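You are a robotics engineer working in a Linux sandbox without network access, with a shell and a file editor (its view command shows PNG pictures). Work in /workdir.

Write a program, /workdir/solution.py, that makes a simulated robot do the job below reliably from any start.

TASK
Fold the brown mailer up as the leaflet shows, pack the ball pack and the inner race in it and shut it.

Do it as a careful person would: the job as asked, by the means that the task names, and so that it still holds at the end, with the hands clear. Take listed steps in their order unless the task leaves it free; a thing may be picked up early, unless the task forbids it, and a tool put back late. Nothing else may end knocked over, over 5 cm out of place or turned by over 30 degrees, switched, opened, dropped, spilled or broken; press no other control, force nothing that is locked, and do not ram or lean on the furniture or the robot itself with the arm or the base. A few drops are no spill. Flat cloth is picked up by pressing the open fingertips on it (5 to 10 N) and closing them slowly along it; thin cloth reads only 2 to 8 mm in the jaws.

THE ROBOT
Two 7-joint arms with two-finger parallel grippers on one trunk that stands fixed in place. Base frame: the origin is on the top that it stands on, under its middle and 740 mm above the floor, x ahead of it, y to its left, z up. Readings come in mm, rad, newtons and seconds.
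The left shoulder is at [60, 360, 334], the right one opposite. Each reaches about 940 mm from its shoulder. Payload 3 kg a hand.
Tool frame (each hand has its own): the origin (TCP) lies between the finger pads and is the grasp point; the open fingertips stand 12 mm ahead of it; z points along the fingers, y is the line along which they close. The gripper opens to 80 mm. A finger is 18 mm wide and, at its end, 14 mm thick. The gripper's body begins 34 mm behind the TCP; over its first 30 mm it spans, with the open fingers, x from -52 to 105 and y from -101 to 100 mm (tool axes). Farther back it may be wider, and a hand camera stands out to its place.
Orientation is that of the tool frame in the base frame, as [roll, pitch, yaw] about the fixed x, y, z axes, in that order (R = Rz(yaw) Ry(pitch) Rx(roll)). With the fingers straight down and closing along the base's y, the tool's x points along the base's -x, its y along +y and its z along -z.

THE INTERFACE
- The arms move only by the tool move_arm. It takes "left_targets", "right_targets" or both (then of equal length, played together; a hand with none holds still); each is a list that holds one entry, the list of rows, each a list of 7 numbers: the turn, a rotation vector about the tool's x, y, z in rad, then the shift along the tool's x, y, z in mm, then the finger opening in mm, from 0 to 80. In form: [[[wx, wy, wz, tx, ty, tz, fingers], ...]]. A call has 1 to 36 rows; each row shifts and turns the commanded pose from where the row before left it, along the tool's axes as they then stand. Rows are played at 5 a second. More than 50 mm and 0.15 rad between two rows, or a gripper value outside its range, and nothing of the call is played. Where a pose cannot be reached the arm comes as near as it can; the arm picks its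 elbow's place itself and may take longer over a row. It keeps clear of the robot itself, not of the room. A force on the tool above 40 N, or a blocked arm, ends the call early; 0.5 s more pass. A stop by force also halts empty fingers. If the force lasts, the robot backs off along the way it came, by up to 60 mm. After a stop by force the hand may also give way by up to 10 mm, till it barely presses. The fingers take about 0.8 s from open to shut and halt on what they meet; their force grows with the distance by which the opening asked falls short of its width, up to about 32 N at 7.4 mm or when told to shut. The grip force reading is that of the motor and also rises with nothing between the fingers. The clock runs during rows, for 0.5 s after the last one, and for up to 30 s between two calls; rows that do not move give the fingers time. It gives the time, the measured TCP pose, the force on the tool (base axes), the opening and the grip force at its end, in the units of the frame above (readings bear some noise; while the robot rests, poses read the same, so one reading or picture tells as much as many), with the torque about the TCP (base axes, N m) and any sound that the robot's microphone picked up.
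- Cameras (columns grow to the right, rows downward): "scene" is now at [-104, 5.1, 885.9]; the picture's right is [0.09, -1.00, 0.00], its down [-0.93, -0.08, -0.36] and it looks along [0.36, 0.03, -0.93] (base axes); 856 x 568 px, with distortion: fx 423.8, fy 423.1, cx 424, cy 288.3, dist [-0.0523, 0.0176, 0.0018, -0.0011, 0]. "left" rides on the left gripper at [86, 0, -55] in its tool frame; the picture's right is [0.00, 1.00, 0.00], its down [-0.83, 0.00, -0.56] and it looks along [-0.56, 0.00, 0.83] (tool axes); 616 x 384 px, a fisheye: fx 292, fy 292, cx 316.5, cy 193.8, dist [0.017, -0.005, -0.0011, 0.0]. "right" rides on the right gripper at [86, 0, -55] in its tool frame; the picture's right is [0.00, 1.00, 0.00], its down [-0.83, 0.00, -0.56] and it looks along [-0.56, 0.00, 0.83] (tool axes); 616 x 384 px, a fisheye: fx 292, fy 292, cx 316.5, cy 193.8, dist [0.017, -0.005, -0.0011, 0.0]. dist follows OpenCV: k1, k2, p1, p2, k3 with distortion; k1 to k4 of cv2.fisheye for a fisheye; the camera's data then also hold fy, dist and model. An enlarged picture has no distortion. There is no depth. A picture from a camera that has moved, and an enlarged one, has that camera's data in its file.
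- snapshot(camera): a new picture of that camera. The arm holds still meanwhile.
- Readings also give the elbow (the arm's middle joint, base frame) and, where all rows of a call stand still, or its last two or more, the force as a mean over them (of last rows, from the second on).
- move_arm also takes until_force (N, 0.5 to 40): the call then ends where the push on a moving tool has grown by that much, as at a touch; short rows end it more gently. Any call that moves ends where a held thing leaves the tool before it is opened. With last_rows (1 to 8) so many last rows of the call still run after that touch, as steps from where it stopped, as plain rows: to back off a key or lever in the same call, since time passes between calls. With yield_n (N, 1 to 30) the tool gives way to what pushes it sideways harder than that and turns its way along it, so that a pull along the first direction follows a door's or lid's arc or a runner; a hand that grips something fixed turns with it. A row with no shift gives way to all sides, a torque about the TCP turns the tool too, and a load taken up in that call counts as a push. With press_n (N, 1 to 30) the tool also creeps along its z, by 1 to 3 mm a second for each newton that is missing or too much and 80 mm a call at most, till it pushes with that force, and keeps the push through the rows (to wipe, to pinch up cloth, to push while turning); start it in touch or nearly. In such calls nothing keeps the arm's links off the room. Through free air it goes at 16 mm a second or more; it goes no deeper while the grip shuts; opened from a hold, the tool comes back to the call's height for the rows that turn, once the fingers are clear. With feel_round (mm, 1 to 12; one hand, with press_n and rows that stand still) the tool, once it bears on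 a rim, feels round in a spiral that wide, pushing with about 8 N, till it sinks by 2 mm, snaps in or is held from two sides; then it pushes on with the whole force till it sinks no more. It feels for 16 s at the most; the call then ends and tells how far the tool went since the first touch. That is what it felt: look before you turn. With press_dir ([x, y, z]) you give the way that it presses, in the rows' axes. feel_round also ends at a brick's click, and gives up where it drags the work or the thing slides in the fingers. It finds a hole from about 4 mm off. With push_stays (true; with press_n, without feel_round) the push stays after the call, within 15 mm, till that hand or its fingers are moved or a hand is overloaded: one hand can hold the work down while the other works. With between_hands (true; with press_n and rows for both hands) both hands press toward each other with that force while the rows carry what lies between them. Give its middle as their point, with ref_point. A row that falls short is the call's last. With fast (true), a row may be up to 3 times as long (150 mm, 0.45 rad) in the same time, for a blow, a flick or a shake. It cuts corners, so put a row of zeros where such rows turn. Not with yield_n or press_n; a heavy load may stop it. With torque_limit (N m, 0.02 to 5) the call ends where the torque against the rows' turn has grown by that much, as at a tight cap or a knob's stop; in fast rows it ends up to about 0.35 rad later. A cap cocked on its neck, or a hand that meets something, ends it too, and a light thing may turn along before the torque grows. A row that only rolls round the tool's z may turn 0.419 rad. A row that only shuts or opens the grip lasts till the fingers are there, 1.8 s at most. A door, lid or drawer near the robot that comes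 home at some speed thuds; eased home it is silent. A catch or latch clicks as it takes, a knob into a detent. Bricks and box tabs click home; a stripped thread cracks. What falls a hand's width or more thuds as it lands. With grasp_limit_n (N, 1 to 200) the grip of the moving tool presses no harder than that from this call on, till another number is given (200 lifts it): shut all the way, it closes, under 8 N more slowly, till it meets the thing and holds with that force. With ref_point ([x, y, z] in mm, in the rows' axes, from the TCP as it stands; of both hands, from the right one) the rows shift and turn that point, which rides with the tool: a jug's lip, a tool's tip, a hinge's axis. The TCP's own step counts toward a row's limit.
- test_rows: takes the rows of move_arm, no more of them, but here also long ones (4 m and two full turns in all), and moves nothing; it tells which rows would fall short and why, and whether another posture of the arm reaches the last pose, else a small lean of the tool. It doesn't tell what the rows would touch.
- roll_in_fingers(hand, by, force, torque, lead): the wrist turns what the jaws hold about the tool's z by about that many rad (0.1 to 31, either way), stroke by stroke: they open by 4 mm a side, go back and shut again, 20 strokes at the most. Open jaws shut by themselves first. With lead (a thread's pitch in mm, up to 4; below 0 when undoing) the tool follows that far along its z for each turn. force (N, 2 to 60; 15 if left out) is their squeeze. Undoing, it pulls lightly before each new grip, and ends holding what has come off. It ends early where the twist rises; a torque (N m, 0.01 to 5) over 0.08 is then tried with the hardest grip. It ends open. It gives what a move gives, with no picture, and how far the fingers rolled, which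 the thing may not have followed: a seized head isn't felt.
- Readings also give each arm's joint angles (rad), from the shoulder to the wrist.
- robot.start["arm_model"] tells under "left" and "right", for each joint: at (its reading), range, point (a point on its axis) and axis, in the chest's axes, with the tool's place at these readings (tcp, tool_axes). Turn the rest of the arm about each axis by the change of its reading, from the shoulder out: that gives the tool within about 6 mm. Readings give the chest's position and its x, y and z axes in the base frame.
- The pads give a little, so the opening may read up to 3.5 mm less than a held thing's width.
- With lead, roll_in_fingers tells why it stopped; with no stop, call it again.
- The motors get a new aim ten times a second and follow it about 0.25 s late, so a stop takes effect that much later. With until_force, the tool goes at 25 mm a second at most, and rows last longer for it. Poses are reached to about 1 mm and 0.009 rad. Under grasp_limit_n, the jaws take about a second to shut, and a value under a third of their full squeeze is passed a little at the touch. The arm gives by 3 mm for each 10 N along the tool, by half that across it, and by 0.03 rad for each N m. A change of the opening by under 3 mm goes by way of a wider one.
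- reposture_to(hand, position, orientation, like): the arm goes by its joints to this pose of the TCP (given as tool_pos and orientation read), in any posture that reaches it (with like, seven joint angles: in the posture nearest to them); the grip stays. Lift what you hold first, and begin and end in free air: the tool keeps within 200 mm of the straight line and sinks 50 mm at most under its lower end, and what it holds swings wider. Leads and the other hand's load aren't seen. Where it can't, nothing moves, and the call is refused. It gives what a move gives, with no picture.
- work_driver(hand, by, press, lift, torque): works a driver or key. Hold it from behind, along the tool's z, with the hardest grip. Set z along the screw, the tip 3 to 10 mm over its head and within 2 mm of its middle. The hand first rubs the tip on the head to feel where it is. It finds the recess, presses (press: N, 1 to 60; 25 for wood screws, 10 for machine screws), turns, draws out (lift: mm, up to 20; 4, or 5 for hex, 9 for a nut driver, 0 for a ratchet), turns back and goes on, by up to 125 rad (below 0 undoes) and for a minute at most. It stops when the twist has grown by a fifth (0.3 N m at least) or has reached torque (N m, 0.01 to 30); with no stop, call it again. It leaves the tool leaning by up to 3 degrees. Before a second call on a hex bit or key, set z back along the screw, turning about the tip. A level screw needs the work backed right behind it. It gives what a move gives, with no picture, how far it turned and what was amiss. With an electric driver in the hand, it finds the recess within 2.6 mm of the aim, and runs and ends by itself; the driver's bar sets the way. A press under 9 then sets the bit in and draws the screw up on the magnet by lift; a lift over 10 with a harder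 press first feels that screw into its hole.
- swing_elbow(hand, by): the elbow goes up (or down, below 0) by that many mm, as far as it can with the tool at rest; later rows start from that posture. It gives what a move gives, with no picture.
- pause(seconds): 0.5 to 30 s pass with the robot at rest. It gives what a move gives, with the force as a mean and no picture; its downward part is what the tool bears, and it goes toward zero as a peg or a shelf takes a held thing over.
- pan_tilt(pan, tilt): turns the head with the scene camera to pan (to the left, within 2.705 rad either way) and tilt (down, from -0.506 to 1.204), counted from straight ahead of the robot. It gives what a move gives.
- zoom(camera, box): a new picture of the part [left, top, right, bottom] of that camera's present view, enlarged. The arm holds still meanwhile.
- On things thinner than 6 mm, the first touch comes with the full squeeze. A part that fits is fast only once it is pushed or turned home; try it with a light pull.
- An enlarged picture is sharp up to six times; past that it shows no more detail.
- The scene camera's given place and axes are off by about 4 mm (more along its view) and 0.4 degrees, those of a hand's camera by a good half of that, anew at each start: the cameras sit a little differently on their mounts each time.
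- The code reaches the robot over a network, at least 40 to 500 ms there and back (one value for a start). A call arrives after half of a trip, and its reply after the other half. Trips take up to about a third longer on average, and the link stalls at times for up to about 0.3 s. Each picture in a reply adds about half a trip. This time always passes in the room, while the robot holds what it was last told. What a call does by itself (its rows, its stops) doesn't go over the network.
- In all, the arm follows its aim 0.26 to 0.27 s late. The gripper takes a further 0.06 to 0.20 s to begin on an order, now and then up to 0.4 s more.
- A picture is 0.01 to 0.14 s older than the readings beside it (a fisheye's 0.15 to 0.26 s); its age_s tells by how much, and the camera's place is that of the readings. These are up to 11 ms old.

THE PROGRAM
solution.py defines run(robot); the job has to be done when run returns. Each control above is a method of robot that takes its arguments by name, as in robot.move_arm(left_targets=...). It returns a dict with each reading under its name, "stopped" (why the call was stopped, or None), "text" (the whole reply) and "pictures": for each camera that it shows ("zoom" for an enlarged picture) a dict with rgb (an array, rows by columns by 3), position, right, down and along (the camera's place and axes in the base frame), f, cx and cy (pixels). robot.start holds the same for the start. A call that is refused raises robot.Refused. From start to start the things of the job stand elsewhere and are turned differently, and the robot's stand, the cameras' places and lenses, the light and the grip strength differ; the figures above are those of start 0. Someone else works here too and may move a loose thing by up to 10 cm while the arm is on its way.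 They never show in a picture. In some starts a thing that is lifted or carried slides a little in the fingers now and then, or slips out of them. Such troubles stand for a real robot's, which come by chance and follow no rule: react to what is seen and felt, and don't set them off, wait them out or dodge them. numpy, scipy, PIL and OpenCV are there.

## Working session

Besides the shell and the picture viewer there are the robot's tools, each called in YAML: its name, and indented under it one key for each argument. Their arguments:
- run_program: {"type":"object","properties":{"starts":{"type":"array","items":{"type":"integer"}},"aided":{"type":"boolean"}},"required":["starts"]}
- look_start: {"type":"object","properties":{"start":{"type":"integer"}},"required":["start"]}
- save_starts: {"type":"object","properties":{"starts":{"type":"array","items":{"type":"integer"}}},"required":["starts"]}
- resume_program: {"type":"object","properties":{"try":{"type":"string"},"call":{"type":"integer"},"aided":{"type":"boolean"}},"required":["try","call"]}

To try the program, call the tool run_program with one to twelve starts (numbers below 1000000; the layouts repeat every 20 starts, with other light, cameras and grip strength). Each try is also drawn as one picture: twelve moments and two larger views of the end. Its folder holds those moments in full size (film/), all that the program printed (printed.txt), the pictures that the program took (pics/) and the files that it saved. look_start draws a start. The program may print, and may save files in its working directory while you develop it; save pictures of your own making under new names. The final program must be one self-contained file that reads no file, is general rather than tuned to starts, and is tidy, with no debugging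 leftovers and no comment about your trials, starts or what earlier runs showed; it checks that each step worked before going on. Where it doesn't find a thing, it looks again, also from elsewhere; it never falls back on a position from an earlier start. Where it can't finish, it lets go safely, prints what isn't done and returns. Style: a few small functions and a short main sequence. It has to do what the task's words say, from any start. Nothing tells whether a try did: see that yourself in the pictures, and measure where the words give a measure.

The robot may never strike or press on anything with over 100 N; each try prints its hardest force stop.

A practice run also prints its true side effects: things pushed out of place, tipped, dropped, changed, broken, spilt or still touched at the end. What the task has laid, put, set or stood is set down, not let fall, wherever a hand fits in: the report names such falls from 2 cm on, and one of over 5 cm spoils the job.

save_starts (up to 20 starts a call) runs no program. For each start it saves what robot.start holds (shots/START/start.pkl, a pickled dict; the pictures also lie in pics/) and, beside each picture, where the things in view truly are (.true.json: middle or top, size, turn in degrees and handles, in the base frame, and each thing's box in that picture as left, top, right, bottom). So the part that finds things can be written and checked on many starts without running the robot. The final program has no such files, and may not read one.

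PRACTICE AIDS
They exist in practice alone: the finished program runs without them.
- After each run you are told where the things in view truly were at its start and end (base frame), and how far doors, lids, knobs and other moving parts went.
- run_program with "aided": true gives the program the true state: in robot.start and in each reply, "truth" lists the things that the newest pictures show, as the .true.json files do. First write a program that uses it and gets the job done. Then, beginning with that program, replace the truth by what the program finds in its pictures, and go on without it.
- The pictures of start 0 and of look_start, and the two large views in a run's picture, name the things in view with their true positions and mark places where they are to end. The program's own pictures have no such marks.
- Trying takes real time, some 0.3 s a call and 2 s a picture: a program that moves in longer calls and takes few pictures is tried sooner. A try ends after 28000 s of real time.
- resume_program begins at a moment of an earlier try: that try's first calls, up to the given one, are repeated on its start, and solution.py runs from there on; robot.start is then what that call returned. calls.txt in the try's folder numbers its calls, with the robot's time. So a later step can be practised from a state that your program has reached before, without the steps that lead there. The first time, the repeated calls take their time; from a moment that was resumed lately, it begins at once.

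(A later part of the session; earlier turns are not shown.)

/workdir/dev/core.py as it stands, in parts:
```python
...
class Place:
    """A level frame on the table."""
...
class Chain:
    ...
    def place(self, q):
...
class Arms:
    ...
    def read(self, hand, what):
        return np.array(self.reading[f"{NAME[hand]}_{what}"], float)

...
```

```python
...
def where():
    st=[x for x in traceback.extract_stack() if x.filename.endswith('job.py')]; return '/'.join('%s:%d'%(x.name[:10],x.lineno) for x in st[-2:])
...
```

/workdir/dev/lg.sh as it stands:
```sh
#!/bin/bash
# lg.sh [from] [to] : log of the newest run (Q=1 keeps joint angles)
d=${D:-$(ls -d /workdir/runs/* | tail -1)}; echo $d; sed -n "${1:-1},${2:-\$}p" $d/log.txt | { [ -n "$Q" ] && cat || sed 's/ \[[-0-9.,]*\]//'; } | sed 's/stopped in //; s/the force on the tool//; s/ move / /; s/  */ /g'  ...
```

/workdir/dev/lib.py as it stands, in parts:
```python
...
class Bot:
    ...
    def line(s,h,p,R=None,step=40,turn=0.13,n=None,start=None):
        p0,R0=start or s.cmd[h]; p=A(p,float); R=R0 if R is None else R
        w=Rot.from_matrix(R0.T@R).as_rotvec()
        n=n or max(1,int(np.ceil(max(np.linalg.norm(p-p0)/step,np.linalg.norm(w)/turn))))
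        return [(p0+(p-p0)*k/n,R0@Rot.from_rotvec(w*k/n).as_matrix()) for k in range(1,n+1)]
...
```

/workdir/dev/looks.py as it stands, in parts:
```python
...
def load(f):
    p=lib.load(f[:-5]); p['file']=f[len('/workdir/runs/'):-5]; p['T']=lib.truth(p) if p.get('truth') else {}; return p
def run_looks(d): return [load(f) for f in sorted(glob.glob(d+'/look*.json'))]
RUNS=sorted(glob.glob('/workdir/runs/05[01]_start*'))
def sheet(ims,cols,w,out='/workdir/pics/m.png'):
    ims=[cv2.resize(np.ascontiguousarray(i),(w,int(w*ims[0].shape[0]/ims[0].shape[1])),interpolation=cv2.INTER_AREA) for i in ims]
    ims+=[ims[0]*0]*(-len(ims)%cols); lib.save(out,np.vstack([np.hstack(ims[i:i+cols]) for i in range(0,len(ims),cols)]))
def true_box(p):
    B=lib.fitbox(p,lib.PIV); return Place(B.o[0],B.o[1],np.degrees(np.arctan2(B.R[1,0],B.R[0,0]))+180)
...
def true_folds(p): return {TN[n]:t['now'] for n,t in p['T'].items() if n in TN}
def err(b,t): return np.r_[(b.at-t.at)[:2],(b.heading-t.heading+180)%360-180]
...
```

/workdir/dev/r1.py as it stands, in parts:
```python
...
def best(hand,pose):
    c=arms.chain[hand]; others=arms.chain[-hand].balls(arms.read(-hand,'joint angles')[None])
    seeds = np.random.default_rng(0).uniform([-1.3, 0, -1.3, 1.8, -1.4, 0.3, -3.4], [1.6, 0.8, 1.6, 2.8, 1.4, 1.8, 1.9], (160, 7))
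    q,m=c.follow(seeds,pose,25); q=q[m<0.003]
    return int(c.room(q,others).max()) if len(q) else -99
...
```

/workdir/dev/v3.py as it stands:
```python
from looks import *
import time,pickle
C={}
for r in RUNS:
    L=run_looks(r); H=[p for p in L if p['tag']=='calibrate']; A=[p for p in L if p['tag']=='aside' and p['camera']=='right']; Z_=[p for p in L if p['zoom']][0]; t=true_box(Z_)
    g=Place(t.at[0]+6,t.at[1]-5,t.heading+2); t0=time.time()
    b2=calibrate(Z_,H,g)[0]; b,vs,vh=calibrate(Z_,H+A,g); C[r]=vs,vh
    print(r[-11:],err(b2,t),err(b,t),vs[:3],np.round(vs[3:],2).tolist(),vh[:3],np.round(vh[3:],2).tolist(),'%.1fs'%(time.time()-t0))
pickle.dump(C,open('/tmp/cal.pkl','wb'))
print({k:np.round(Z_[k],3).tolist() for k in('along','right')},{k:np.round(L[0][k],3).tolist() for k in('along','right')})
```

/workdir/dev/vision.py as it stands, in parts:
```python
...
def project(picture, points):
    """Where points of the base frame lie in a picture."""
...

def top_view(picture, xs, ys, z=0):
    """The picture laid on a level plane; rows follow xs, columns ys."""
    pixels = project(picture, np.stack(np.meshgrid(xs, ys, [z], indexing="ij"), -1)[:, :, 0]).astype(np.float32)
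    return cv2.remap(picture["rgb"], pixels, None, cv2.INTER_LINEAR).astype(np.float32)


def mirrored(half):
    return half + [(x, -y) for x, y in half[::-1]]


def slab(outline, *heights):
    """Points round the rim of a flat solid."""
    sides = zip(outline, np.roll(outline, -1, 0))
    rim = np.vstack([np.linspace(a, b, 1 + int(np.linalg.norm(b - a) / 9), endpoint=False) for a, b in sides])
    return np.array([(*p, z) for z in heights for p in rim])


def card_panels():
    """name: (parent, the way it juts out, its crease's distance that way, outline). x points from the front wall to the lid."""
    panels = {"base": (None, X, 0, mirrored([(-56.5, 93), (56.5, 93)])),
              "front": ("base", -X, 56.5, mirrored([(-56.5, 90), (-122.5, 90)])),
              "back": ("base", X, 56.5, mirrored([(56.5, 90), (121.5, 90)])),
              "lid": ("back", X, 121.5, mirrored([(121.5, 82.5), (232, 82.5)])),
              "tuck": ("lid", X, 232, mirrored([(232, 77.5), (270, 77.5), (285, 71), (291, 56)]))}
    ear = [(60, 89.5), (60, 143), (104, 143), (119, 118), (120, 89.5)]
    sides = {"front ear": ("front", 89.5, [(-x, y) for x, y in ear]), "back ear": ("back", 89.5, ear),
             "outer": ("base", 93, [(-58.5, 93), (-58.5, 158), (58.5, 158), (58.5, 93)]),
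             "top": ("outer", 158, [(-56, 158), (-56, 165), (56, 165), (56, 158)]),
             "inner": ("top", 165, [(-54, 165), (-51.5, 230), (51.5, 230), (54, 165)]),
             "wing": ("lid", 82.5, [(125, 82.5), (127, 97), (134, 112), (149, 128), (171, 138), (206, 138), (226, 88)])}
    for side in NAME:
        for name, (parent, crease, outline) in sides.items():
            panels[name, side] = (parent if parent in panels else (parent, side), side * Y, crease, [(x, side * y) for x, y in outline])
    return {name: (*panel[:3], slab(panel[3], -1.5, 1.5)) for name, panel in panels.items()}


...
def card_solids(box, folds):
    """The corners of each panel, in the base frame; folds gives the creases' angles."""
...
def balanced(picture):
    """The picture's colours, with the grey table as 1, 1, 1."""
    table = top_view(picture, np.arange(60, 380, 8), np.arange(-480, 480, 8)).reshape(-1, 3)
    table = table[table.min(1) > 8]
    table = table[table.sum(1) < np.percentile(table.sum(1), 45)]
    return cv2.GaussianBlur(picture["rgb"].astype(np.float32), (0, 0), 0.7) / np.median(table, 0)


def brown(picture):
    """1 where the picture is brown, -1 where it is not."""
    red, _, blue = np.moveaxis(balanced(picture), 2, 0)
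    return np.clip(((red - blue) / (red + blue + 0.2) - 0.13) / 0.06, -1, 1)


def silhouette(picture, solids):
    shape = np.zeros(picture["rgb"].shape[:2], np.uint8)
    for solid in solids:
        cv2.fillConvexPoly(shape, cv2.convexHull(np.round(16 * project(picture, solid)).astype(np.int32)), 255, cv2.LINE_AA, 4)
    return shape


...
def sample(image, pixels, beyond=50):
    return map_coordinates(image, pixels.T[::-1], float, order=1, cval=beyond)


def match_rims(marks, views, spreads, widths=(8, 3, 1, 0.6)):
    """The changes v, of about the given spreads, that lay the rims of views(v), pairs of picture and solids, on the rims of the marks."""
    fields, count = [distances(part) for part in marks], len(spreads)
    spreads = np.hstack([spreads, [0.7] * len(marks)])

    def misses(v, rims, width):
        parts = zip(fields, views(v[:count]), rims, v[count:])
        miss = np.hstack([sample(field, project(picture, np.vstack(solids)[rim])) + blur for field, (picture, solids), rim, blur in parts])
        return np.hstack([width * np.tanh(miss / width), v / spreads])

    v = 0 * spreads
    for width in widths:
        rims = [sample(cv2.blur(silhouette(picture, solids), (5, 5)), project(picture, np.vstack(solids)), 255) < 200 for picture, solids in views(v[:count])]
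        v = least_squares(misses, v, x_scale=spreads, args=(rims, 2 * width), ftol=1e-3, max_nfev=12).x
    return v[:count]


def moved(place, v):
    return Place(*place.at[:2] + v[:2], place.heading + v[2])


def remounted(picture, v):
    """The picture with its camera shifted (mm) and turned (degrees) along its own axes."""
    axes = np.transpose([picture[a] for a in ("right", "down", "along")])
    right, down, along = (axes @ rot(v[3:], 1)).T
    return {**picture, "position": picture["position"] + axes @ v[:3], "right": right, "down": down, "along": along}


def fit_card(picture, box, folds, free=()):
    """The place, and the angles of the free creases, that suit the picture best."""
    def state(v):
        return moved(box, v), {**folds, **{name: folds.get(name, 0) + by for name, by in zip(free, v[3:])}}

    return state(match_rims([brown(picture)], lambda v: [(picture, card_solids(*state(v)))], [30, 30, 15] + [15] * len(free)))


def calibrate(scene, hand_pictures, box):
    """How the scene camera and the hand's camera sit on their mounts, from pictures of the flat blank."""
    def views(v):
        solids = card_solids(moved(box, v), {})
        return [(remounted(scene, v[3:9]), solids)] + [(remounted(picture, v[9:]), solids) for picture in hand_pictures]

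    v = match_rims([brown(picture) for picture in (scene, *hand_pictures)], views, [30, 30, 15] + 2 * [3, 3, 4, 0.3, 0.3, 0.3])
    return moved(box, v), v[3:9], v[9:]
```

View /workdir/pics/m.png

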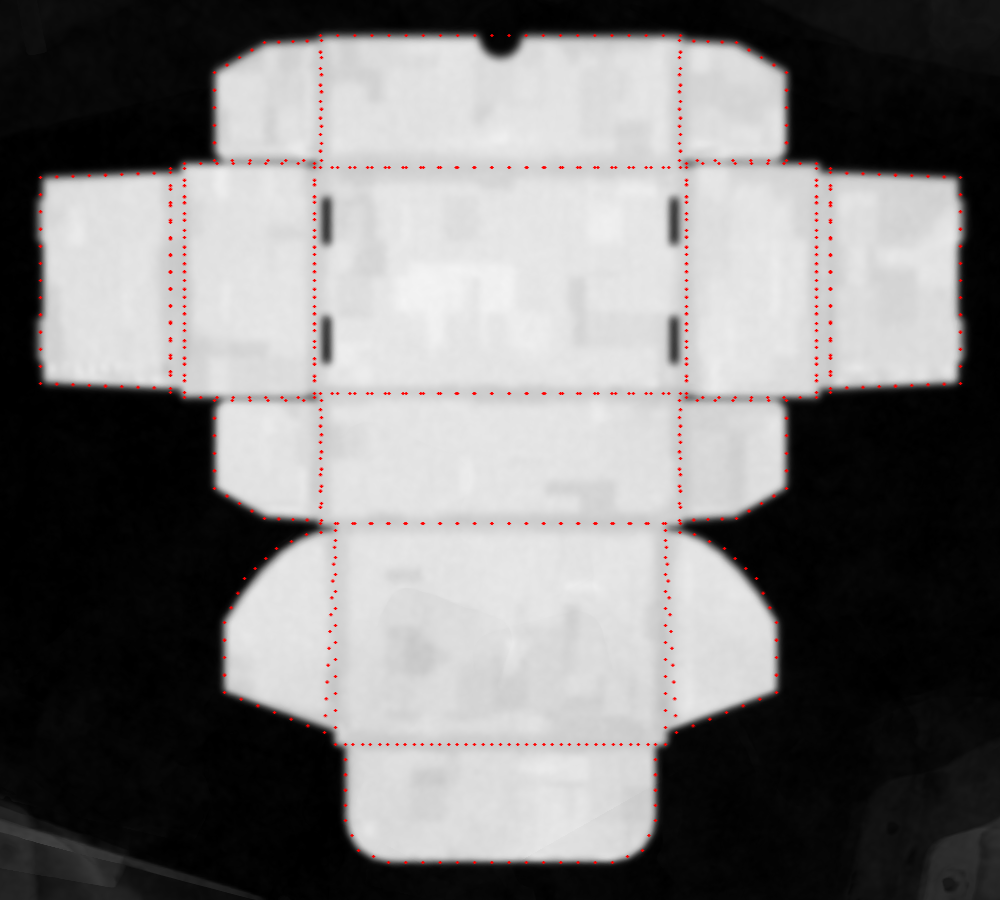

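```bash
cd /workdir/dev; python - <<'E'
s=open('vision.py').read()
s=s.replace("(270, 77.5), (285, 71), (291, 56)","(271, 77.5), (281, 74.5), (288, 68), (291, 58)").replace("(134, 112), (149, 128), (171, 138), (206, 138), (226, 88)]","(135, 111), (150, 126), (171, 138), (206, 138), (227, 82.5)]")
open('vision.py','w').write(s)
E
cat > v5.py <<'E'
from looks import *
import time,pickle,collections
C=pickle.load(open('/tmp/cal.pkl','rb')); rng=np.random.default_rng(0)
def both(d): return {(k,s):v for k,v in d.items() for s in (1,-1)}
def sidef(s): return {('front ear',s):90,('back ear',s):90,('outer',s):90,('top',s):82,('inner',s):98}
def stage(p):
    f=true_folds(p); g=lambda k,d=0:f.get(k,d); out={}; free=[]
    if g('front')>20: out['front']=53; free=['front']; name='F'
    else: return 'flat',{},[]
    if g('back')>60: out.update(back=87,**both({'back ear':-24})); free+=['back']; name='B'
    for s in 1,-1:
        if g(('outer',s))>60 or g(('top',s))>60: out.update(sidef(s),front=89); name='S%d'%(('outer',-s) in out); free=['back']
    for s in 1,-1:
        if g(('wing',s))>60: out['wing',s]=95; free+=[('wing',s)]; name='W%d'%(('wing',-s) in out)
    if g('tuck')>20: out['tuck']=35; free+=['tuck','lid']; name='T'
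    if g('lid')>60: out.update(lid=91,tuck=88,front=84,back=91,**both({'wing':95})); free=['lid']; name='L'
    return name,out,free
if __name__=='__main__':
  E=collections.defaultdict(list)
  for r in RUNS:
    if r[-11:] in ('050_start32','050_start70','050_start35'): continue
    L=run_looks(r); last=None; base=None
    for p in L:
        if not p['zoom'] or 'base' not in p['T']: continue
        rest_=all(abs(p['joints'][h][3]-2.3)<.5 and abs(p['joints'][h][1])<.45 and abs(p['joints'][h][4])<.4 for h in('left','right'))
        name,folds,free=stage(p); t=true_box(p); key=(name,*np.round(t.at[:2]/5),rest_)
        if key==last: continue
        last=key; t0=time.time()
        b,f=fit_card(remounted(p,C[r][0]),moved(t,rng.uniform(-1,1,3)*[10,10,4]),folds,free); e=err(b,t); tf=true_folds(p)
        base=e if base is None else base
        E[name,rest_].append([*e,*(e-base)]); fe=[f[k]-tf[k] for k in free if k in tf]
        if abs(e-base).max()>2.5 or fe and np.abs(fe).max()>8: print(p['file'],name,rest_,e,np.array(fe),'%.1f'%(time.time()-t0))
  for k,v in E.items(): v=np.array(v); print(k,len(v),'rms',np.sqrt((v[:,:3]**2).mean(0)),'rel mean',v[:,3:].mean(0),'sd',v[:,3:].std(0))
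E
python v3.py > /dev/null; python v5.py
```

```text
Traceback (most recent call last):
  File "/workdir/dev/v5.py", line 26, in <module>
    name,folds,free=stage(p); t=true_box(p); key=(name,*np.round(t.at[:2]/5),rest_)
                    ~~~~~^^^
  File "/workdir/dev/v5.py", line 10, in stage
    if g('back')>60: out.update(back=87,**both({'back ear':-24})); free+=['back']; name='B'
                     ~~~~~~~~~~^^^^^^^^^^^^^^^^^^^^^^^^^^^^^^^^^^
TypeError: keywords must be strings
```

```bash
cd /workdir/dev; sed -i "s/out.update(back=87,\*\*both({'back ear':-24}))/out.update(both({'back ear':-30}),back=87)/; s/out.update(lid=91,tuck=88,front=84,back=91,\*\*both({'wing':95}))/out.update(both({'wing':95}),lid=91,tuck=88,front=84,back=91)/" v5.py; python v5.py | cut -c1-150 | awk '/False/ && /look/ {n++; next} {print} END {print n, "occluded outliers"}'
```

```text
050_start21/look027 flat True [-28.5  17.6   9.7] [] 0.3
050_start21/look033 flat True [-27.4 -59.3  18.3] [] 0.2
050_start21/look044 flat True [ 79.8 -12.1  -0.8] [] 0.3
051_start28/look024 F True [-0.7  0.  -0.3] [-11.9] 0.2
051_start28/look031 flat True [-32.   12.6  11.2] [] 0.2
051_start28/look037 flat True [-13.4 -53.8  15.8] [] 0.2
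051_start28/look054 flat True [ 54.1  35.5 -16.2] [] 0.2
051_start33/look022 F True [-0.9  1.1 -0.1] [-8.1] 0.2
051_start33/look029 flat True [-17.6  11.5   6.4] [] 0.2
051_start33/look035 flat True [-14.  -54.7  13.3] [] 0.2
051_start33/look052 flat True [ 49.1  47.4 -18.9] [] 0.3
051_start33/look058 T True [ 0.9 -0.1  0.1] [ -1.5   0.9 -16.5   2.1   1.7] 0.6
051_start38/look030 flat True [-29.1  13.7  10.7] [] 0.2
051_start38/look036 flat True [-25.2  58.2 -19.6] [] 0.2
051_start38/look053 flat True [ 50.1  46.4 -19.8] [] 0.2
051_start39/look030 flat True [-34.   14.9  12.3] [] 0.2
051_start39/look036 flat True [-13.3 -54.9  20.2] [] 0.2
051_start39/look053 flat True [-34.2 -75.6   3. ] [] 0.2
051_start41/look031 flat True [-28.3  15.    9.8] [] 0.2
051_start41/look037 flat True [-31.4 -66.   19.8] [] 0.2
051_start47/look030 flat True [-31.6  18.8  11.2] [] 0.3
051_start47/look036 flat True [ -9.3 -56.6  18.8] [] 0.2
051_start47/look053 flat True [  9.8 -71.1  14.8] [] 0.2
051_start47/look059 T True [ 3.3  0.3 -0.1] [ -1.7   5.5 -54.3   1.9   2. ] 0.8
051_start52/look022 F True [ 0.7  2.1 -0.4] [-11.8] 0.3
('flat', True) 53 rms [21.5 28.   9. ] rel mean [-1.9 -4.3  2.2] sd [21.4 27.9  8.7]
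('F', True) 16 rms [1.  1.5 0.3] rel mean [ 0.2  0.3 -0.2] sd [0.4 0.7 0.4]
('B', False) 8 rms [0.9 0.7 0.3] rel mean [ 0.3 -0.8 -0.2] sd [0.3 0.6 0.3]
('S0', False) 8 rms [1.  1.  0.4] rel mean [ 0.3 -0.1 -0. ] sd [0.4 0.8 0.4]
('S1', False) 6 rms [0.9 1.4 0.4] rel mean [ 0.8 -1.1  0. ] sd [0.4 1.3 0.4]
('W0', False) 6 rms [0.9 1.4 0.4] rel mean [ 0.8  0.  -0. ] sd [0.4 0.8 0.3]
('W1', True) 6 rms [0.9 1.5 0.3] rel mean [1.1 0.4 0.1] sd [0.4 0.6 0.3]
('T', True) 6 rms [1.4 1.2 0.3] rel mean [ 1.5  0.  -0.2] sd [0.6 0.7 0.2]
('T', False) 1 rms [0.9 0.5 0.5] rel mean [ 0.3 -1.8 -0.3] sd [0. 0. 0.]
('flat', False) 1 rms [0.9 1.3 0.2] rel mean [ 0.  -0.2  0.2] sd [0. 0. 0.]
('S1', True) 2 rms [0.9 1.9 0.2] rel mean [ 0.5 -1.6  0.4] sd [0.4 0.4 0.1]
('L', True) 5 rms [1.1 0.8 0.4] rel mean [ 1.2 -0.2 -0.2] sd [0.4 0.5 0.3]
11 occluded outliers
```

```bash
cd /workdir/dev; python - <<'E'
s=open('vision.py').read()
s=s.replace('''def top_view(picture, xs, ys, z=0):
    """The picture laid on a level plane; rows follow xs, columns ys."""
    pixels = project(picture, np.stack(np.meshgrid(xs, ys, [z], indexing="ij"), -1)[:, :, 0]).astype(np.float32)
    return cv2.remap(picture["rgb"], pixels, None, cv2.INTER_LINEAR).astype(np.float32)
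''','''def grid(xs, ys, z=0):
    return np.stack(np.meshgrid(xs, ys, [z], indexing="ij"), -1)[:, :, 0]


def top_view(picture, image, points):
    """What an image of the picture shows at a grid of points."""
    return cv2.remap(np.float32(image), np.float32(project(picture, points)), None, cv2.INTER_LINEAR)
''')
s=s.replace("top_view(picture, np.arange(60, 380, 8), np.arange(-480, 480, 8))",'top_view(picture, picture["rgb"], grid(range(60, 380, 8), range(-480, 480, 8)))')
a=s.index('def brown'); b=s.index('def silhouette')
s=s[:a]+'''def warmth(picture):
    red, _, blue = np.moveaxis(balanced(picture), 2, 0)
    return (red - blue) / (red + blue + 0.2)


def brown(picture):
    """1 where the picture is brown, -1 where it is not."""
    return np.clip((warmth(picture) - 0.13) / 0.06, -1, 1)


'''+s[b:]
s=s.replace('''    def misses(v, rims, width):
        parts = zip(fields, views(v[:count]), rims, v[count:])
        miss = np.hstack([sample(field, project(picture, np.vstack(solids)[rim])) + blur for field, (picture, solids), rim, blur in parts])
        return np.hstack([width * np.tanh(miss / width), v / spreads])
''','''    def misses(v):
        parts = zip(fields, views(v[:count]), rims, v[count:])
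        return np.hstack([sample(field, project(picture, np.vstack(solids)[rim])) + blur for field, (picture, solids), rim, blur in parts])
''').replace("widths=(8, 3, 1, 0.6)):",").XX").replace(", ).XX","):").replace("for width in widths:","for width in 16, 6, 2, 1.2:")
s=s.replace('''        v = least_squares(misses, v, x_scale=spreads, args=(rims, 2 * width), ftol=1e-3, max_nfev=12).x
    return v[:count]''','''        v = least_squares(lambda v: np.hstack([width * np.tanh(misses(v) / width), v / spreads]), v, x_scale=spreads, ftol=1e-3, max_nfev=12).x
    return v[:count], np.mean(abs(misses(v)) < 2)''')
a=s.index('def fit_card'); b=s.index('def calibrate')
s=s[:a]+'''def search(picture, marks, solids_at, near, turns, cell):
    """The place on the table where a thing covers the marks best."""
    points = grid(np.arange(-90, 750, cell), np.arange(-530, 530, cell))
    seen, found = top_view(picture, marks, points), []
    row, column = np.int32((near.at - points[0, 0])[:2] / cell)
    for turn in turns:
        shape = top_view(picture, silhouette(picture, solids_at(Place(*points[row, column, :2], near.heading + turn))) / 255, points)
        _, score, _, spot = cv2.minMaxLoc(cv2.filter2D(seen, -1, shape, anchor=(int(column), int(row)), borderType=cv2.BORDER_CONSTANT))
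        found.append((score * (1 - abs(turn) / 5000), *points[spot[::-1]][:2], near.heading + turn))
    return Place(*max(found)[1:])


def find_card(picture, folds, near, free=()):
    """The card's place, the angles of its creases, of which the free ones are measured, and the share of its rim that agrees."""
    def state(v):
        return moved(box, v), {**folds, **{name: folds.get(name, 0) + by for name, by in zip(free, v[3:])}}

    marks = brown(picture)
    box = search(picture, marks, lambda place: card_solids(place, folds), near, range(-180, 180, 12), 6)
    v, share = match_rims([marks], lambda v: [(picture, card_solids(*state(v)))], [30, 30, 15] + [15] * len(free))
    return *state(v), share


'''+s[b:]
s=s.replace("    v = match_rims([brown(picture) for","    v, _ = match_rims([brown(picture) for")
s+='''

def find_edge(pictures):
    """The x of the table's front edge, where the brightness steps along a straight line."""
    points, steps = grid(np.arange(330, 480), np.arange(-400, 400, 3)), 0
    for picture in pictures:
        light = top_view(picture, np.log(balanced(picture).mean(2) + 0.1), points)
        clear = cv2.erode(np.uint8(top_view(picture, brown(picture), points) < 0), np.ones((5, 5)))
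        steps += (np.clip(np.gradient(light, axis=0), -0.08, 0.08) * clear).sum(1)
    return points[np.argmax(np.convolve(steps, np.ones(3), "same")), 0, 0]


def open_table(points):
    """Which points lie on the table, clear of the mast and of the arms' feet."""
    x, y, _ = np.moveaxis(points, -1, 0)
    return (x > -30) & (x < 420) & (abs(y) < 515) & (np.hypot(x, y) > 90) & (np.hypot(x - 45, abs(y) - 360) > 125)


def find_race(picture, near):
    """The place of the dark hole in a grey ring, or None."""
    points = grid(np.arange(-60, 450, 1.5), np.arange(-540, 540, 1.5), 20)
    light = top_view(picture, np.log(balanced(picture).mean(2) + 0.1), points)
    tinted = top_view(picture, abs(warmth(picture)) > 0.15, points)
    x, y = np.mgrid[-21:22:1.5, -21:22:1.5]
    radius, sector = np.hypot(x, y), np.floor(np.arctan2(y, x) / np.pi * 4) % 8

    def mean(image, part):
        return cv2.filter2D(image, -1, part / part.sum())

    ring = np.min([mean(light - tinted, (abs(radius - 15) < 4) & (sector == k)) for k in range(8)], 0)
    hole = np.max([mean(light, (radius < 7.5) & (sector // 2 == k)) for k in range(4)], 0)
    _, score, _, spot = cv2.minMaxLoc((ring - hole) * open_table(points))
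    return Place(*points[spot[::-1]][:2], 0), score


def find_pack(picture, near):
    """The place of the blue carton with its white label, or None."""
    def solids(place):
        return [place.at + slab(mirrored([(-27, 19), (27, 19)]), 0, 19) @ place.axes.T]

    blue, points = np.clip((-warmth(picture) - 0.22) / 0.08, -1, 1), grid(np.arange(-60, 450, 3), np.arange(-540, 540, 3), 15)
    _, score, _, spot = cv2.minMaxLoc(cv2.blur(np.float32(top_view(picture, blue, points) > 0), (13, 13)) * open_table(points))
    pack = Place(*points[spot[::-1]][:2], 0)
    around = silhouette(picture, [pack.at + slab(mirrored([(-48, 48), (48, 48)]), 15)]) > 0
    white = np.minimum(balanced(picture).min(2) - 1.7, -brown(picture))
    marks = np.where(around, np.clip(np.maximum(blue, white), -1, 1), -1)
    pack = search(picture, marks, solids, pack, range(-90, 90, 15), 3)
    v, share = match_rims([marks], lambda v: [(picture, solids(moved(pack, v)))], [10, 10, 15])
    return moved(pack, v), (score, share)
'''
open('vision.py','w').write(s)
E
cat > v6.py <<'E'
from looks import *
import time,pickle,collections
C=pickle.load(open('/tmp/cal.pkl','rb')); R=collections.defaultdict(list); which=sys.argv[1]
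for r in RUNS:
    L=run_looks(r); known={}; seen=set()
    if which=='edge':
        H=[remounted(p,C[r][1]) for p in L if p['tag']=='calibrate']; S=[remounted([p for p in L if p['zoom']][0],C[r][0])]
        print(find_edge(S),find_edge(H[:1]),find_edge(H[1:]),find_edge(S+H),end=' | '); continue
    name,f={'race':('inner race',find_race),'pack':('ball pack',find_pack)}[which]
    for p in L:
        t=p['T'].get(name); kind='zoom' if p['zoom'] else p['tag'].split('/')[-1]
        if p['camera']=='scene' and not p['zoom'] or kind=='side': continue
        key=(kind,p['camera'],str(t and t['centre']))
        if key in seen and kind!='calibrate': continue
        seen.add(key)
        q=remounted(p,C[r][0]) if p['zoom'] else remounted(p,C[r][1]) if p['camera']=='right' else p
        b,sc=f(q,None); sc=np.ravel(sc)
        if not t: R[kind,'absent'].append([*sc]); 
        else:
            e=(b.at-t['centre'])[:2]; dh=(b.heading-t['yaw']+90)%180-90 if which=='pack' else 0; ok=np.hypot(*e)<8 and abs(dh)<12
            R[kind,'ok' if ok else 'wrong'].append([*sc,*e,dh])
            if not ok: print(p['file'],kind,t['centre'],b.at[:2],round(dh),np.round(sc,2).tolist())
        if not t and sc[0]>0.15: print('ABS',p['file'],kind,b.at[:2],np.round(sc,2).tolist())
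for k,v in sorted(R.items()): v=np.array(v); print(k,len(v),'min',np.round(v.min(0),2).tolist(),'max',np.round(v.max(0),2).tolist())
E
python v6.py edge; echo; time python v6.py race
```

```text
400 401 401 401 | 399 399 400 399 | 399 400 400 400 | 401 400 401 401 | 401 401 402 402 | 350 350 351 350 | 400 400 402 400 | 399 400 401 400 | 399 401 401 400 | 399 399 400 399 | 399 401 400 400 | 401 399 400 400 | 401 402 402 402 | 
050_start21/look005 aside [340.0, -283.0, 10.0] [ 339.  -235.5] 0 [0.08]
050_start21/look010 item_below [342.0, -361.0, 10.0] [265.5 306. ] 0 [0.21]
050_start21/look038 item_below [335.0, -320.0, 10.0] [415.5 261. ] 0 [0.09]
050_start27/look005 aside [334.0, -313.0, 10.0] [408. 186.] 0 [0.08]
050_start27/look009 item_below [334.0, -313.0, 10.0] [201.  280.5] 0 [0.42]
050_start32/look005 aside [346.0, -238.0, 10.0] [ 343.5 -189. ] 0 [0.21]
050_start32/look010 item_below [344.0, -360.0, 10.0] [222.  397.5] 0 [0.24]
050_start35/look005 aside [329.0, -415.0, 10.0] [400.5 192. ] 0 [0.11]
050_start35/look009 item_below [329.0, -415.0, 10.0] [132. 459.] 0 [0.27]
050_start35/look039 item_below [316.0, -29.0, 13.0] [418.5 463.5] 0 [0.1]
050_start35/look047 zoom [330.0, -7.0, 13.0] [ 270. -129.] 0 [0.22]
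050_start35/look053 zoom [353.0, -39.0, 13.0] [ 363.  -166.5] 0 [0.7]
050_start70/look004 calibrate [69.0, -221.0, 10.0] [ 375. -495.] 0 [0.12]
050_start70/look010 item_below [345.0, -358.0, 10.0] [417. 309.] 0 [0.17]
050_start70/look040 item_below [315.0, -27.0, 13.0] [412.5 198. ] 0 [0.11]
050_start70/look048 zoom [329.0, -4.0, 13.0] [ 393. -414.] 0 [0.18]
050_start70/look054 zoom [346.0, 12.0, 13.0] [ 204.  -142.5] 0 [0.06]
051_start25/look007 aside [224.0, -289.0, 10.0] [ 229.5 -237. ] 0 [0.16]
051_start25/look012 item_below [344.0, -359.0, 10.0] [255. 249.] 0 [0.39]
051_start28/look007 aside [209.0, -305.0, 10.0] [394.5 423. ] 0 [0.11]
051_start28/look012 item_below [344.0, -360.0, 10.0] [325.5 255. ] 0 [0.37]
051_start28/look045 item_below [316.0, -27.0, 13.0] [411. 198.] 0 [0.08]
051_start28/look052 zoom [360.0, -45.0, 13.0] [210.  -73.5] 0 [0.13]
051_start28/look056 zoom [329.0, -7.0, 13.0] [ 303.  -112.5] 0 [0.4]
051_start28/look062 zoom [351.0, 10.0, 13.0] [ 396.  -295.5] 0 [0.08]
051_start33/look007 aside [228.0, -326.0, 10.0] [403.5 432. ] 0 [0.07]
051_start33/look012 item_below [346.0, -360.0, 10.0] [222. 225.] 0 [0.37]
051_start33/look043 item_below [314.0, -28.0, 13.0] [414.  193.5] 0 [0.13]
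051_start33/look050 zoom [354.0, -46.0, 13.0] [318.  133.5] 0 [0.15]
051_start33/look054 zoom [329.0, -5.0, 13.0] [ 292.5 -114. ] 0 [0.46]
051_start33/look060 zoom [348.0, 7.0, 13.0] [ 405.  -292.5] 0 [0.08]
051_start38/look007 aside [314.0, -338.0, 10.0] [405. 198.] 0 [0.18]
051_start38/look011 item_below [314.0, -338.0, 10.0] [279. 321.] 0 [0.43]
051_start38/look044 item_below [320.0, -28.0, 13.0] [334.5 382.5] 0 [0.08]
051_start38/look051 zoom [360.0, -43.0, 13.0] [325.5 493.5] 0 [0.15]
051_start38/look055 zoom [331.0, -6.0, 13.0] [ 300. -111.] 0 [0.3]
051_start38/look061 zoom [349.0, 15.0, 13.0] [ 394.5 -292.5] 0 [0.06]
051_start39/look007 aside [302.0, -336.0, 10.0] [411. 195.] 0 [0.12]
051_start39/look011 item_below [302.0, -336.0, 10.0] [154.5 447. ] 0 [0.37]
051_start39/look044 item_below [317.0, -28.0, 13.0] [418.5 274.5] 0 [0.08]
051_start39/look051 zoom [356.0, -45.0, 13.0] [303.  60.] 0 [0.09]
051_start39/look055 zoom [329.0, -6.0, 13.0] [ 306. -108.] 0 [0.33]
051_start39/look061 zoom [347.0, 8.0, 13.0] [ 204.  -142.5] 0 [0.05]
051_start41/look007 aside [340.0, -283.0, 10.0] [402. 186.] 0 [0.09]
051_start41/look012 item_below [346.0, -361.0, 10.0] [262.5 312. ] 0 [0.24]
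051_start41/look049 item_below [313.0, -27.0, 13.0] [264. 315.] 0 [0.22]
051_start41/look064 zoom [354.0, -46.0, 13.0] [298.5  42. ] 0 [0.14]
051_start41/look066 zoom [353.0, -46.0, 13.0] [303.  45.] 0 [0.17]
051_start47/look007 aside [334.0, -313.0, 10.0] [418.5 150. ] 0 [0.07]
051_start47/look011 item_below [334.0, -313.0, 10.0] [187.5 286.5] 0 [0.28]
051_start47/look044 item_below [312.0, -27.0, 13.0] [414.  268.5] 0 [0.1]
051_start47/look051 zoom [353.0, -47.0, 13.0] [384.  466.5] 0 [0.1]
051_start47/look055 zoom [325.0, -4.0, 13.0] [ 298.5 -114. ] 0 [0.31]
051_start52/look007 aside [346.0, -238.0, 10.0] [417. 450.] 0 [0.11]
051_start52/look012 item_below [345.0, -360.0, 10.0] [213. 399.] 0 [0.32]
('aside', 'ok') 14 min [0.63, -3.0, -2.5, 0.0] max [1.5, 1.5, 2.0, 0.0]
('aside', 'wrong') 12 min [0.07, -2.5, 47.5, 0.0] max [0.21, 185.5, 758.0, 0.0]
('calibrate', 'ok') 25 min [0.43, -2.5, -2.0, 0.0] max [1.45, 3.0, 2.5, 0.0]
('calibrate', 'wrong') 1 min [0.12, 306.0, -274.0, 0.0] max [0.12, 306.0, -274.0, 0.0]
('item_below', 'ok') 18 min [0.98, -2.5, -3.5, 0.0] max [1.6, 1.5, 1.0, 0.0]
('item_below', 'wrong') 22 min [0.08, -197.0, 221.5, 0.0] max [0.43, 102.5, 874.0, 0.0]
('zoom', 'ok') 55 min [0.27, -5.0, -3.0, 0.0] max [1.39, 5.0, 2.5, 0.0]
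('zoom', 'wrong') 20 min [0.05, -150.0, -410.0, 0.0] max [0.7, 64.0, 536.5, 0.0]
real	1m13.275s
user	1m12.744s
sys	0m1.441s
```

```bash
cd /workdir/dev; python - <<'E'
from looks import *
L=run_looks('/workdir/runs/051_start25')
ims=[[p for p in L if p['zoom']][-1]['rgb']]+[p['rgb'] for p in L if p['tag']=='calibrate'][:1]
ims+=[lib.load('/workdir/shots/4/pics/000_scene')['rgb'],lib.load('/workdir/shots/5/pics/000_scene')['rgb']]
sheet(ims,2,700)
print([int(find_edge([lib.load('/workdir/shots/%d/pics/000_scene'%i)])) for i in range(20)])
E
```

```text
[408, 405, 395, 409, 346, 355, 406, 397, 394, 394, 406, 395, 405, 403, 402, 406, 402, 389, 407, 395]
```

View /workdir/pics/m.png

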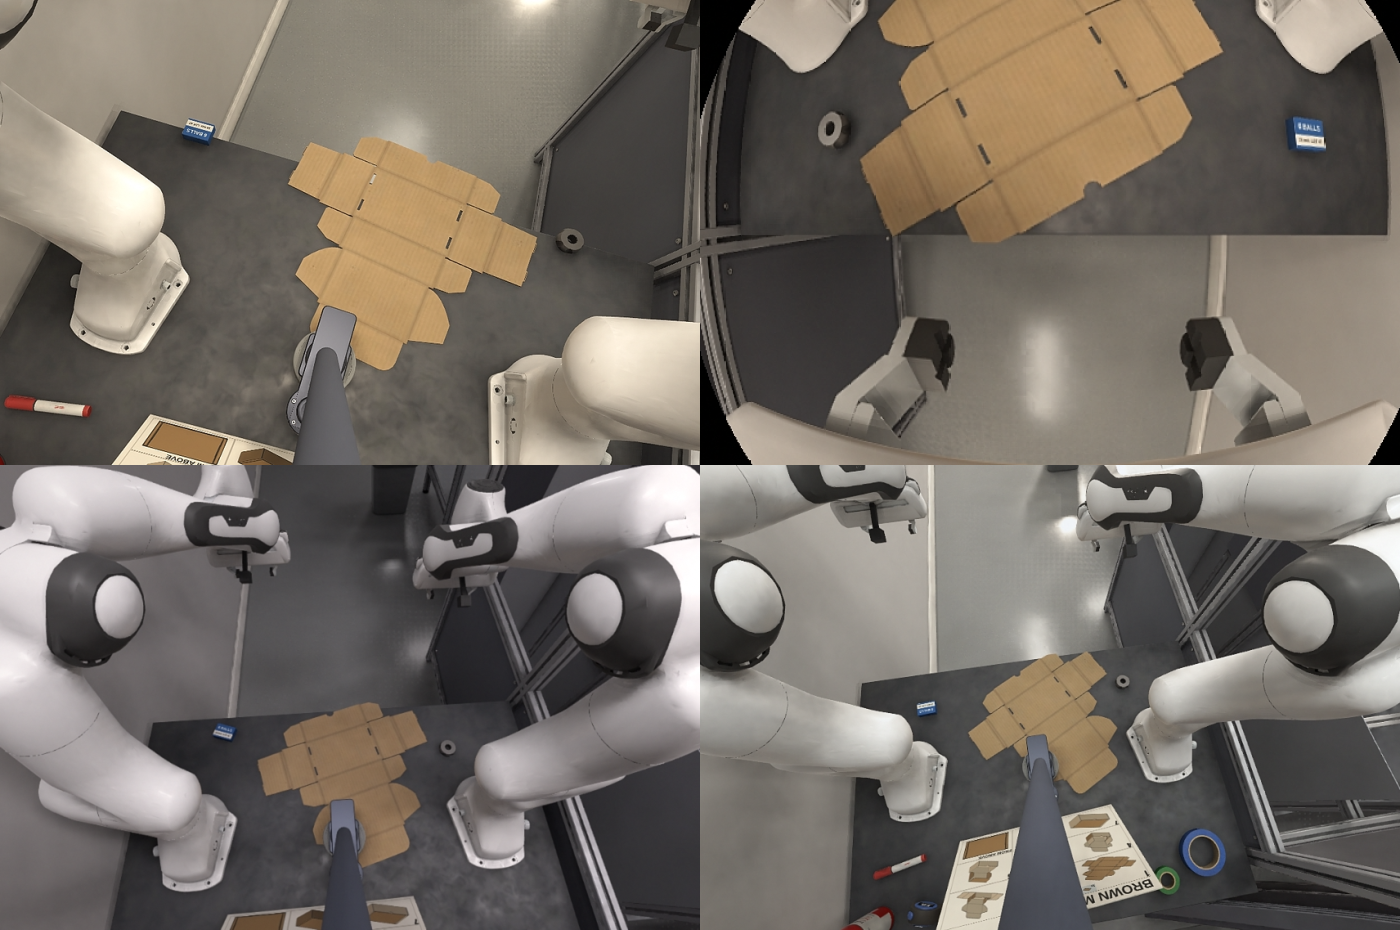

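```bash
cd /workdir/dev
python - <<'E'
from looks import *
ims=[]
for i in (0,4,5,8,17,19):
    p=lib.load('/workdir/shots/%d/pics/000_scene'%i); G=grid(np.arange(600,-200,-2.),np.arange(650,-650,-2.))
    im=np.clip(top_view(p,p['rgb'],G)*1.4,0,255).astype(np.uint8)
    for y in(538,-538): cv2.line(im,((650-y)//2,0),((650-y)//2,400),(255,0,0),1)
    for x in(350,400): cv2.line(im,(0,(600-x)//2),(650,(600-x)//2),(0,255,0),1)
    ims.append(im)
sheet(ims,3,520)
E
cat ghost.py
```

```text
"""kinematic dry run: min-norm arm tracking, clearances, choice of postures"""
from kin import *
from post import family
import traceback
def step(h,q,p,R):
    for i in range(8):
        F=frames(h,q); e=np.r_[(p-F[-1][:3,3])/300,Rot.from_matrix(R@F[-1][:3,:3].T).as_rotvec()]
        if abs(e).max()<1e-3: break
        J=jac(h,F); q=q+J.T@np.linalg.solve(J@J.T+1e-4*np.eye(6),e)
    return q,abs(e).max()*300
def spheres(h,q):
    F=frames(h,q); o=[T[:3,3] for T in F]; S=[]
    seg=lambda a,b,r,n:[(*(a+(b-a)*t),r) for t in np.linspace(0,1,n)]
    S+=seg(o[1],o[2],65,4)[1:]+[(*(o[3]+s*35*F[3][:3,2]),65) for s in(-1,1)]
    k=o[4]-384*F[4][:3,2]; S+=seg(k,o[4]-200*F[4][:3,2],60,3)+seg(o[4]-200*F[4][:3,2]+70*F[4][:3,1],o[4]+70*F[4][:3,1],48,4)+[(*o[4],55)]
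    S+=seg(o[6]-35*F[6][:3,2],o[6]+90*F[6][:3,2],48,3); T=F[-1]
    S+=[(*(T@[x,y,z,1])[:3],r) for x,y,z,r in[(0,-78,-62,28),(0,78,-62,28),(0,-30,-65,30),(0,30,-65,30),(94,0,-66,24),(-35,0,-63,22),(0,0,-8,18)]]
    return A(S)
def clear(h,q):
    S=spheres(h,q); P,r=S[:,:3],S[:,3]; c={}
    c['wall']=(535-abs(P[:,1])-r).min(); c['mast']=(np.hypot(P[:,0],P[:,1])-55-r).min(); c['leaflet']=np.maximum(P[:,0]+96-r,P[:,2]-r-400).min()
    c['table']=np.maximum(P[:-7,2]-r[:-7],P[:-7,0]-r[:-7]-412).min()
    for b in HANDS:
        d=P[5:]-BASE[b]; d[:,2]-=np.clip(d[:,2],0,333); c['base'+b[0]]=(np.linalg.norm(d,axis=1)-r[5:]-85).min()
    m=np.minimum(q-LO,HI-q); c['q%d'%(m.argmin()+1)]=m.min()*150-10
    return c
def apart(qs):
    a,b=spheres('left',qs['left']),spheres('right',qs['right']); return (np.linalg.norm(a[:,None,:3]-b[:,:3],axis=2)-a[:,None,3]-b[:,3]).min()
START=pickle.load(open('/workdir/shots/0/start.pkl','rb'))
import core
CH={n:core.Chain(START,h) for h,n in core.NAME.items()}
def where():
    st=[x for x in traceback.extract_stack() if x.filename.endswith('job.py')]; return '/'.join('%s:%d'%(x.name[:10],x.lineno) for x in st[-2:])
class Track:
    lim=15; was={}; quiet=False
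    def __init__(s): s.q={h:A(START[h+'_joint angles']) for h in HANDS}; s.bad={}; s.worst={}
    def note(s,h,err=0):
        o='left' if h=='right' else 'right'; c={k:v.min() for k,v in CH[h].gaps(s.q[h][None],CH[o].balls(s.q[o][None])).items()}; c['err']=100-err*50
        for k,v in c.items():
            if v<s.lim: s.bad[h[0]+' '+k]=min(s.bad.get(h[0]+' '+k,99),round(v))
    def row(s,h,p,R): s.q[h],err=step(h,s.q[h],p,R); s.note(h,err)
    def joint_way(s,h,p,R,like):
        q0=s.q[h]; q1,err=step(h,A(like),p,R); P0=fk(h,q0)[0]; out=[]; dev=0
        for t in np.linspace(0,1,15)[1:]:
            s.q[h]=q0+(q1-q0)*t; s.note(h,err); out.append(fk(h,s.q[h])); dev=max(dev,np.linalg.norm(out[-1][0]-P0-(p-P0)*t))
        if dev>70: s.bad['astray']=round(dev)
        return out
    def fill(s,r):
        for k,v in s.bad.items():
            if k!='astray' and v<s.worst.get(k,(99,))[0]: s.worst[k]=(v,where().split('/')[-1])
        bad=s.bad; s.bad={k:v for k,v in bad.items() if v<s.was.get(k,99)-4}; s.was=bad
        if s.bad and not s.quiet: print('  [arm]',where(),s.bad,{h[0]:s.q[h].round(1).tolist() for h in HANDS if any(k[0]==h[0] for k in s.bad)})
        s.bad={}
        r.update({h+'_joint angles':s.q[h] for h in HANDS}); r['arm_model']=START['arm_model']; r['chest position']=START['chest position']; return r
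class Ghost:
    thick=3
    class Refused(Exception): pass
    def __init__(s):
        s.T=Track(); s.cmd={h:fk(h,s.T.q[h]) for h in HANDS}; s.gap={h:80 for h in HANDS}; s.start=s.reply()
    def reply(s,why=None):
        r={'stopped':why,'text':'','pictures':{},'time':0}
        for h in HANDS: r.update({h+'_tool_pos':s.cmd[h][0],h+'_orientation':Rot.from_matrix(s.cmd[h][1]).as_euler('xyz'),h+'_force':np.zeros(3),h+'_wrist_torque':np.zeros(3),h+'_finger_gap':max(s.gap[h],s.thick)})
        return s.T.fill(r)
    def move_arm(s,left_targets=None,right_targets=None,until_force=None,**kw):
        rows={h:t[0] for h,t in (('left',left_targets),('right',right_targets)) if t}; n=len(next(iter(rows.values())))
        for k in range(n//2 if until_force else n):
            for h in rows:
                r=A(rows[h][k]); p,R=s.cmd[h]; s.cmd[h]=(p+R@r[3:6],R@Rot.from_rotvec(r[:3]).as_matrix()); s.gap[h]=r[6]; s.T.row(h,*s.cmd[h])
        return s.reply('as much as was asked' if until_force else None)
    def reposture_to(s,hand,position,orientation,like=None):
        s.cmd[hand]=(A(position),Rot.from_euler('xyz',orientation).as_matrix()); s.T.joint_way(hand,*s.cmd[hand],like); return s.reply()
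    def snapshot(s,camera): return s.reply()
    def test_rows(s,**kw): return {'text':'every row is in reach'}
    def pause(s,seconds): return s.reply()
```

View /workdir/pics/m.png

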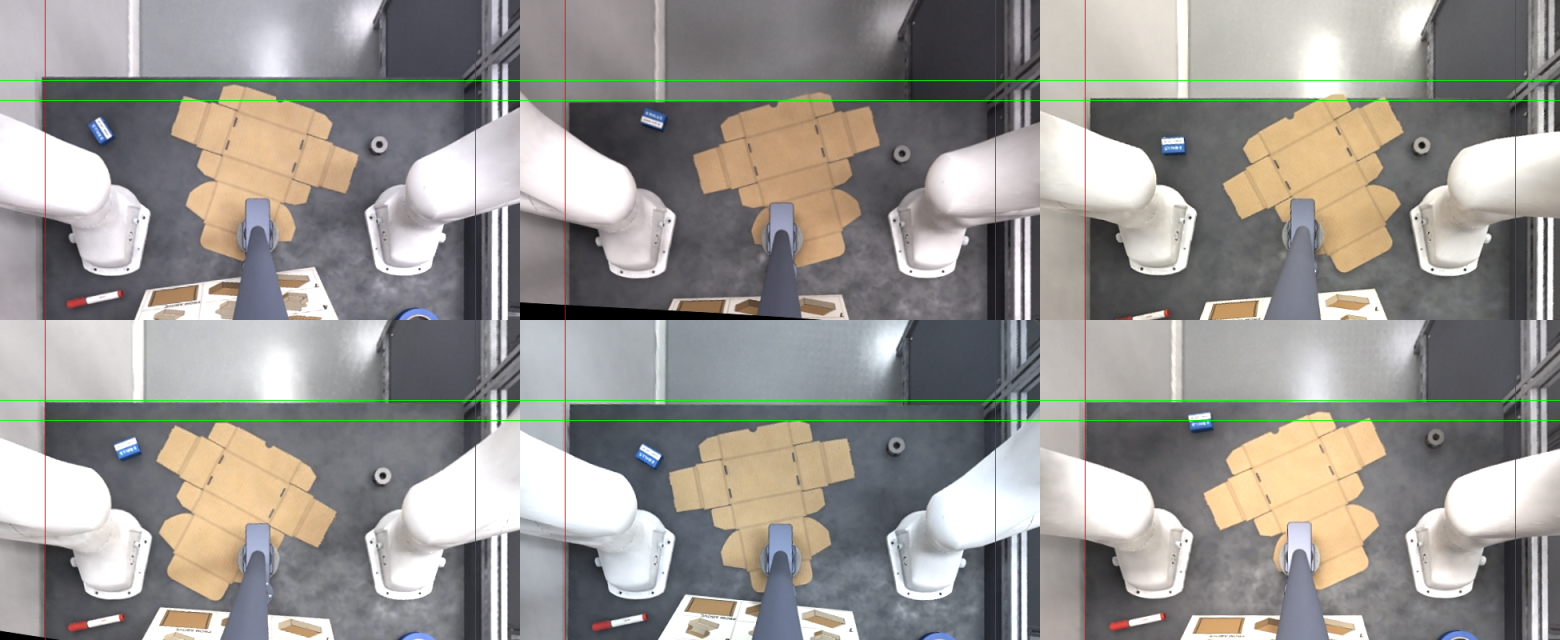

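```bash
cd /workdir/dev; D=/workdir/runs/051_start47 ./lg.sh | tail -36 | grep -E "shut_lid|crease" | sed -E 's/(r|l)(t|o|i|fe|be)-?[0-9]+ //g' | cut -c1-150; python - <<'E'
from looks import *
ims=[]
for r in ('051_start47','051_start39'):
    L=run_looks('/workdir/runs/'+r); p=L[-1]; c=project(p,vec(320,20,40)).astype(int); ims.append(p['rgb'][c[1]-115:c[1]+115,c[0]-130:c[0]+130])
sheet(ims,2,520)
E
```

```text
254 584 repo crease_tuck:319 r p[319.9,58.3,294.6] F[0,1,1] g39.7 | rw96 lw90 B89 @320,1,2 y0 t0
255 586 crease_tuck:320 r p[319.8,57.1,225.8] F[0,-1,0] g49.5 | rw96 lw90 B89 @320,1,2 y0 t0
256 588 crease_tuck:321 r p[319.8,56.9,225.8] F[0,0,0] g2.5 | rw96 lw90 B89 @320,0,2 y0 t0
257 590 crease_tuck:323 r p[320.1,31.6,218.2] F[1,0,0]T0.27 g2.7 | T20 L11 rw96 lw90 B89 F90 @321,19,2 y0 t0
258 592 crease_tuck:323 r p[320.2,11.5,194.6] F[-1,-1,0]T0.19 g2.3 | T58 L10 rw96 lw90 F90 B89 @320,22,3 y0 t1
259 594 crease_tuck:323 r p[320.0,8.7,178.9] F[0,0,0]T0.19 g2.3 | T76 L11 rw96 lw90 F90 B89 @320,24,3 y0 t1
260 596 crease_tuck:323 r p[320.0,19.2,208.2] F[0,1,0] g2.4 | T40 L9 rw96 lw90 B90 F90 @319,22,2 y1 t1
261 596 crease_tuck:323 r p[320.4,23.2,212.1] F[0,1,0] g2.4 | T35 L8 rw96 lw90 B91 F90 @320,21,2 y1 t1
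262 598 crease_tuck:324 r p[320.5,23.1,212.1] F[0,0,0] g39.4 | T36 rw96 lw90 B91 F90 @320,21,2 y1 t0
263 600 crease_tuck:325 r p[320.3,-18.1,254.9] F[0,0,0] g39.4 | T36 rw96 lw90 F90 B91 @320,21,2 y1 t0
267 609 repo shut_lid:339 r p[317.8,106.5,293.6] F[0,1,0] g39.4 | T36 rw96 lw90 B91 @320,21,2 y1 t0
268 610 shut_lid:340 r p[319.0,106.7,248.8] F[0,0,-1] g45.7 | T36 rw96 lw90 B91 @320,21,2 y1 t0
269 612 shut_lid:342 r p[319.6,91.0,226.7] F[0,-1,0] g45.7 | T36 rw96 lw90 B91 @320,21,2 y1 t0
270 614 shut_lid:342 r p[319.4,72.5,198.1] F[0,-1,4]T0.17 g45.6 | T72 L3 rw96 lw90 B91 @320,21,2 y1 t0
271 616 shut_lid:342 r p[319.6,65.4,176.2] F[-2,-1,6] g30.5 | T122 L4 rw94 lw90 B91 F90 @320,21,2 y1 t0
272 618 shut_lid:342 r p[321.1,42.0,170.1] F[-2,0,3] g30.7 | T118 L11 rw94 lw90 B91 F90 @320,21,2 y1 t0
273 620 shut_lid:342 r p[320.8,21.0,159.5] F[1,-2,5] g30.8 | T120 L22 rw94 lw90 B91 F90 @320,21,2 y1 t0
274 622 shut_lid:342 r p[321.4,2.6,145.3] F[-1,-1,4] g30.7 | T120 L34 rw94 lw90 F90 B91 @320,21,2 y1 t0
275 624 shut_lid:342 r p[322.0,-11.6,128.0] F[0,-2,3] g30.8 | T120 L46 rw94 F90 lw90 B91 @320,22,2 y1 t0
276 626 shut_lid:342 r p[322.2,-22.5,107.6] F[1,0,1] g31.0 | T118 L59 F90 rw94 lw90 B91 @320,23,2 y1 t0
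277 627 shut_lid:342 r p[322.7,-25.4,100.3] F[-1,0,0] g31.0 | T117 L64 F90 rw94 lw90 B91 @320,23,2 y1 t0
278 629 shut_lid:342 r p[322.4,-29.3,103.6] F[0,0,1] g30.4 | T103 L66 F87 rw94 lw90 B91 @320,23,2 y1 t0
279 631 shut_lid:342 r p[322.4,-29.5,106.2] F[0,0,1] g30.4 | T99 L70 F83 rw94 lw90 B91 @320,22,2 y1 t0
280 633 shut_lid:342 r p[322.4,-29.3,102.9] F[-1,1,1] g30.2 | T98 L75 F83 rw94 lw90 B91 @319,22,2 y1 t0
281 635 shut_lid:342 r p[322.6,-32.2,93.5] F[0,1,1] g30.6 | T96 L81 F83 rw94 lw90 B91 @319,22,2 y1 t0
282 637 shut_lid:342 r p[322.6,-32.9,83.5] F[0,-1,2] g30.4 | T92 F83 L87 rw94 lw90 @319,22,2 y1 t0
283 639 shut_lid:342 r p[322.5,-32.8,76.2] F[-1,0,5] g30.3 | F83 T88 L91 rw94 lw90 @319,22,2 y1 t0
284 640 shut_lid:343 r p[322.8,-32.8,89.6] F[0,0,0] g30.4 | F83 T88 L91 rw94 lw90 @319,22,2 y1 t0
285 643 shut_lid:344 r p[322.6,-34.8,260.7] F[1,0,0] g30.4 | L91 F83 T88 rw94 lw90 @319,22,2 y1 t0
```

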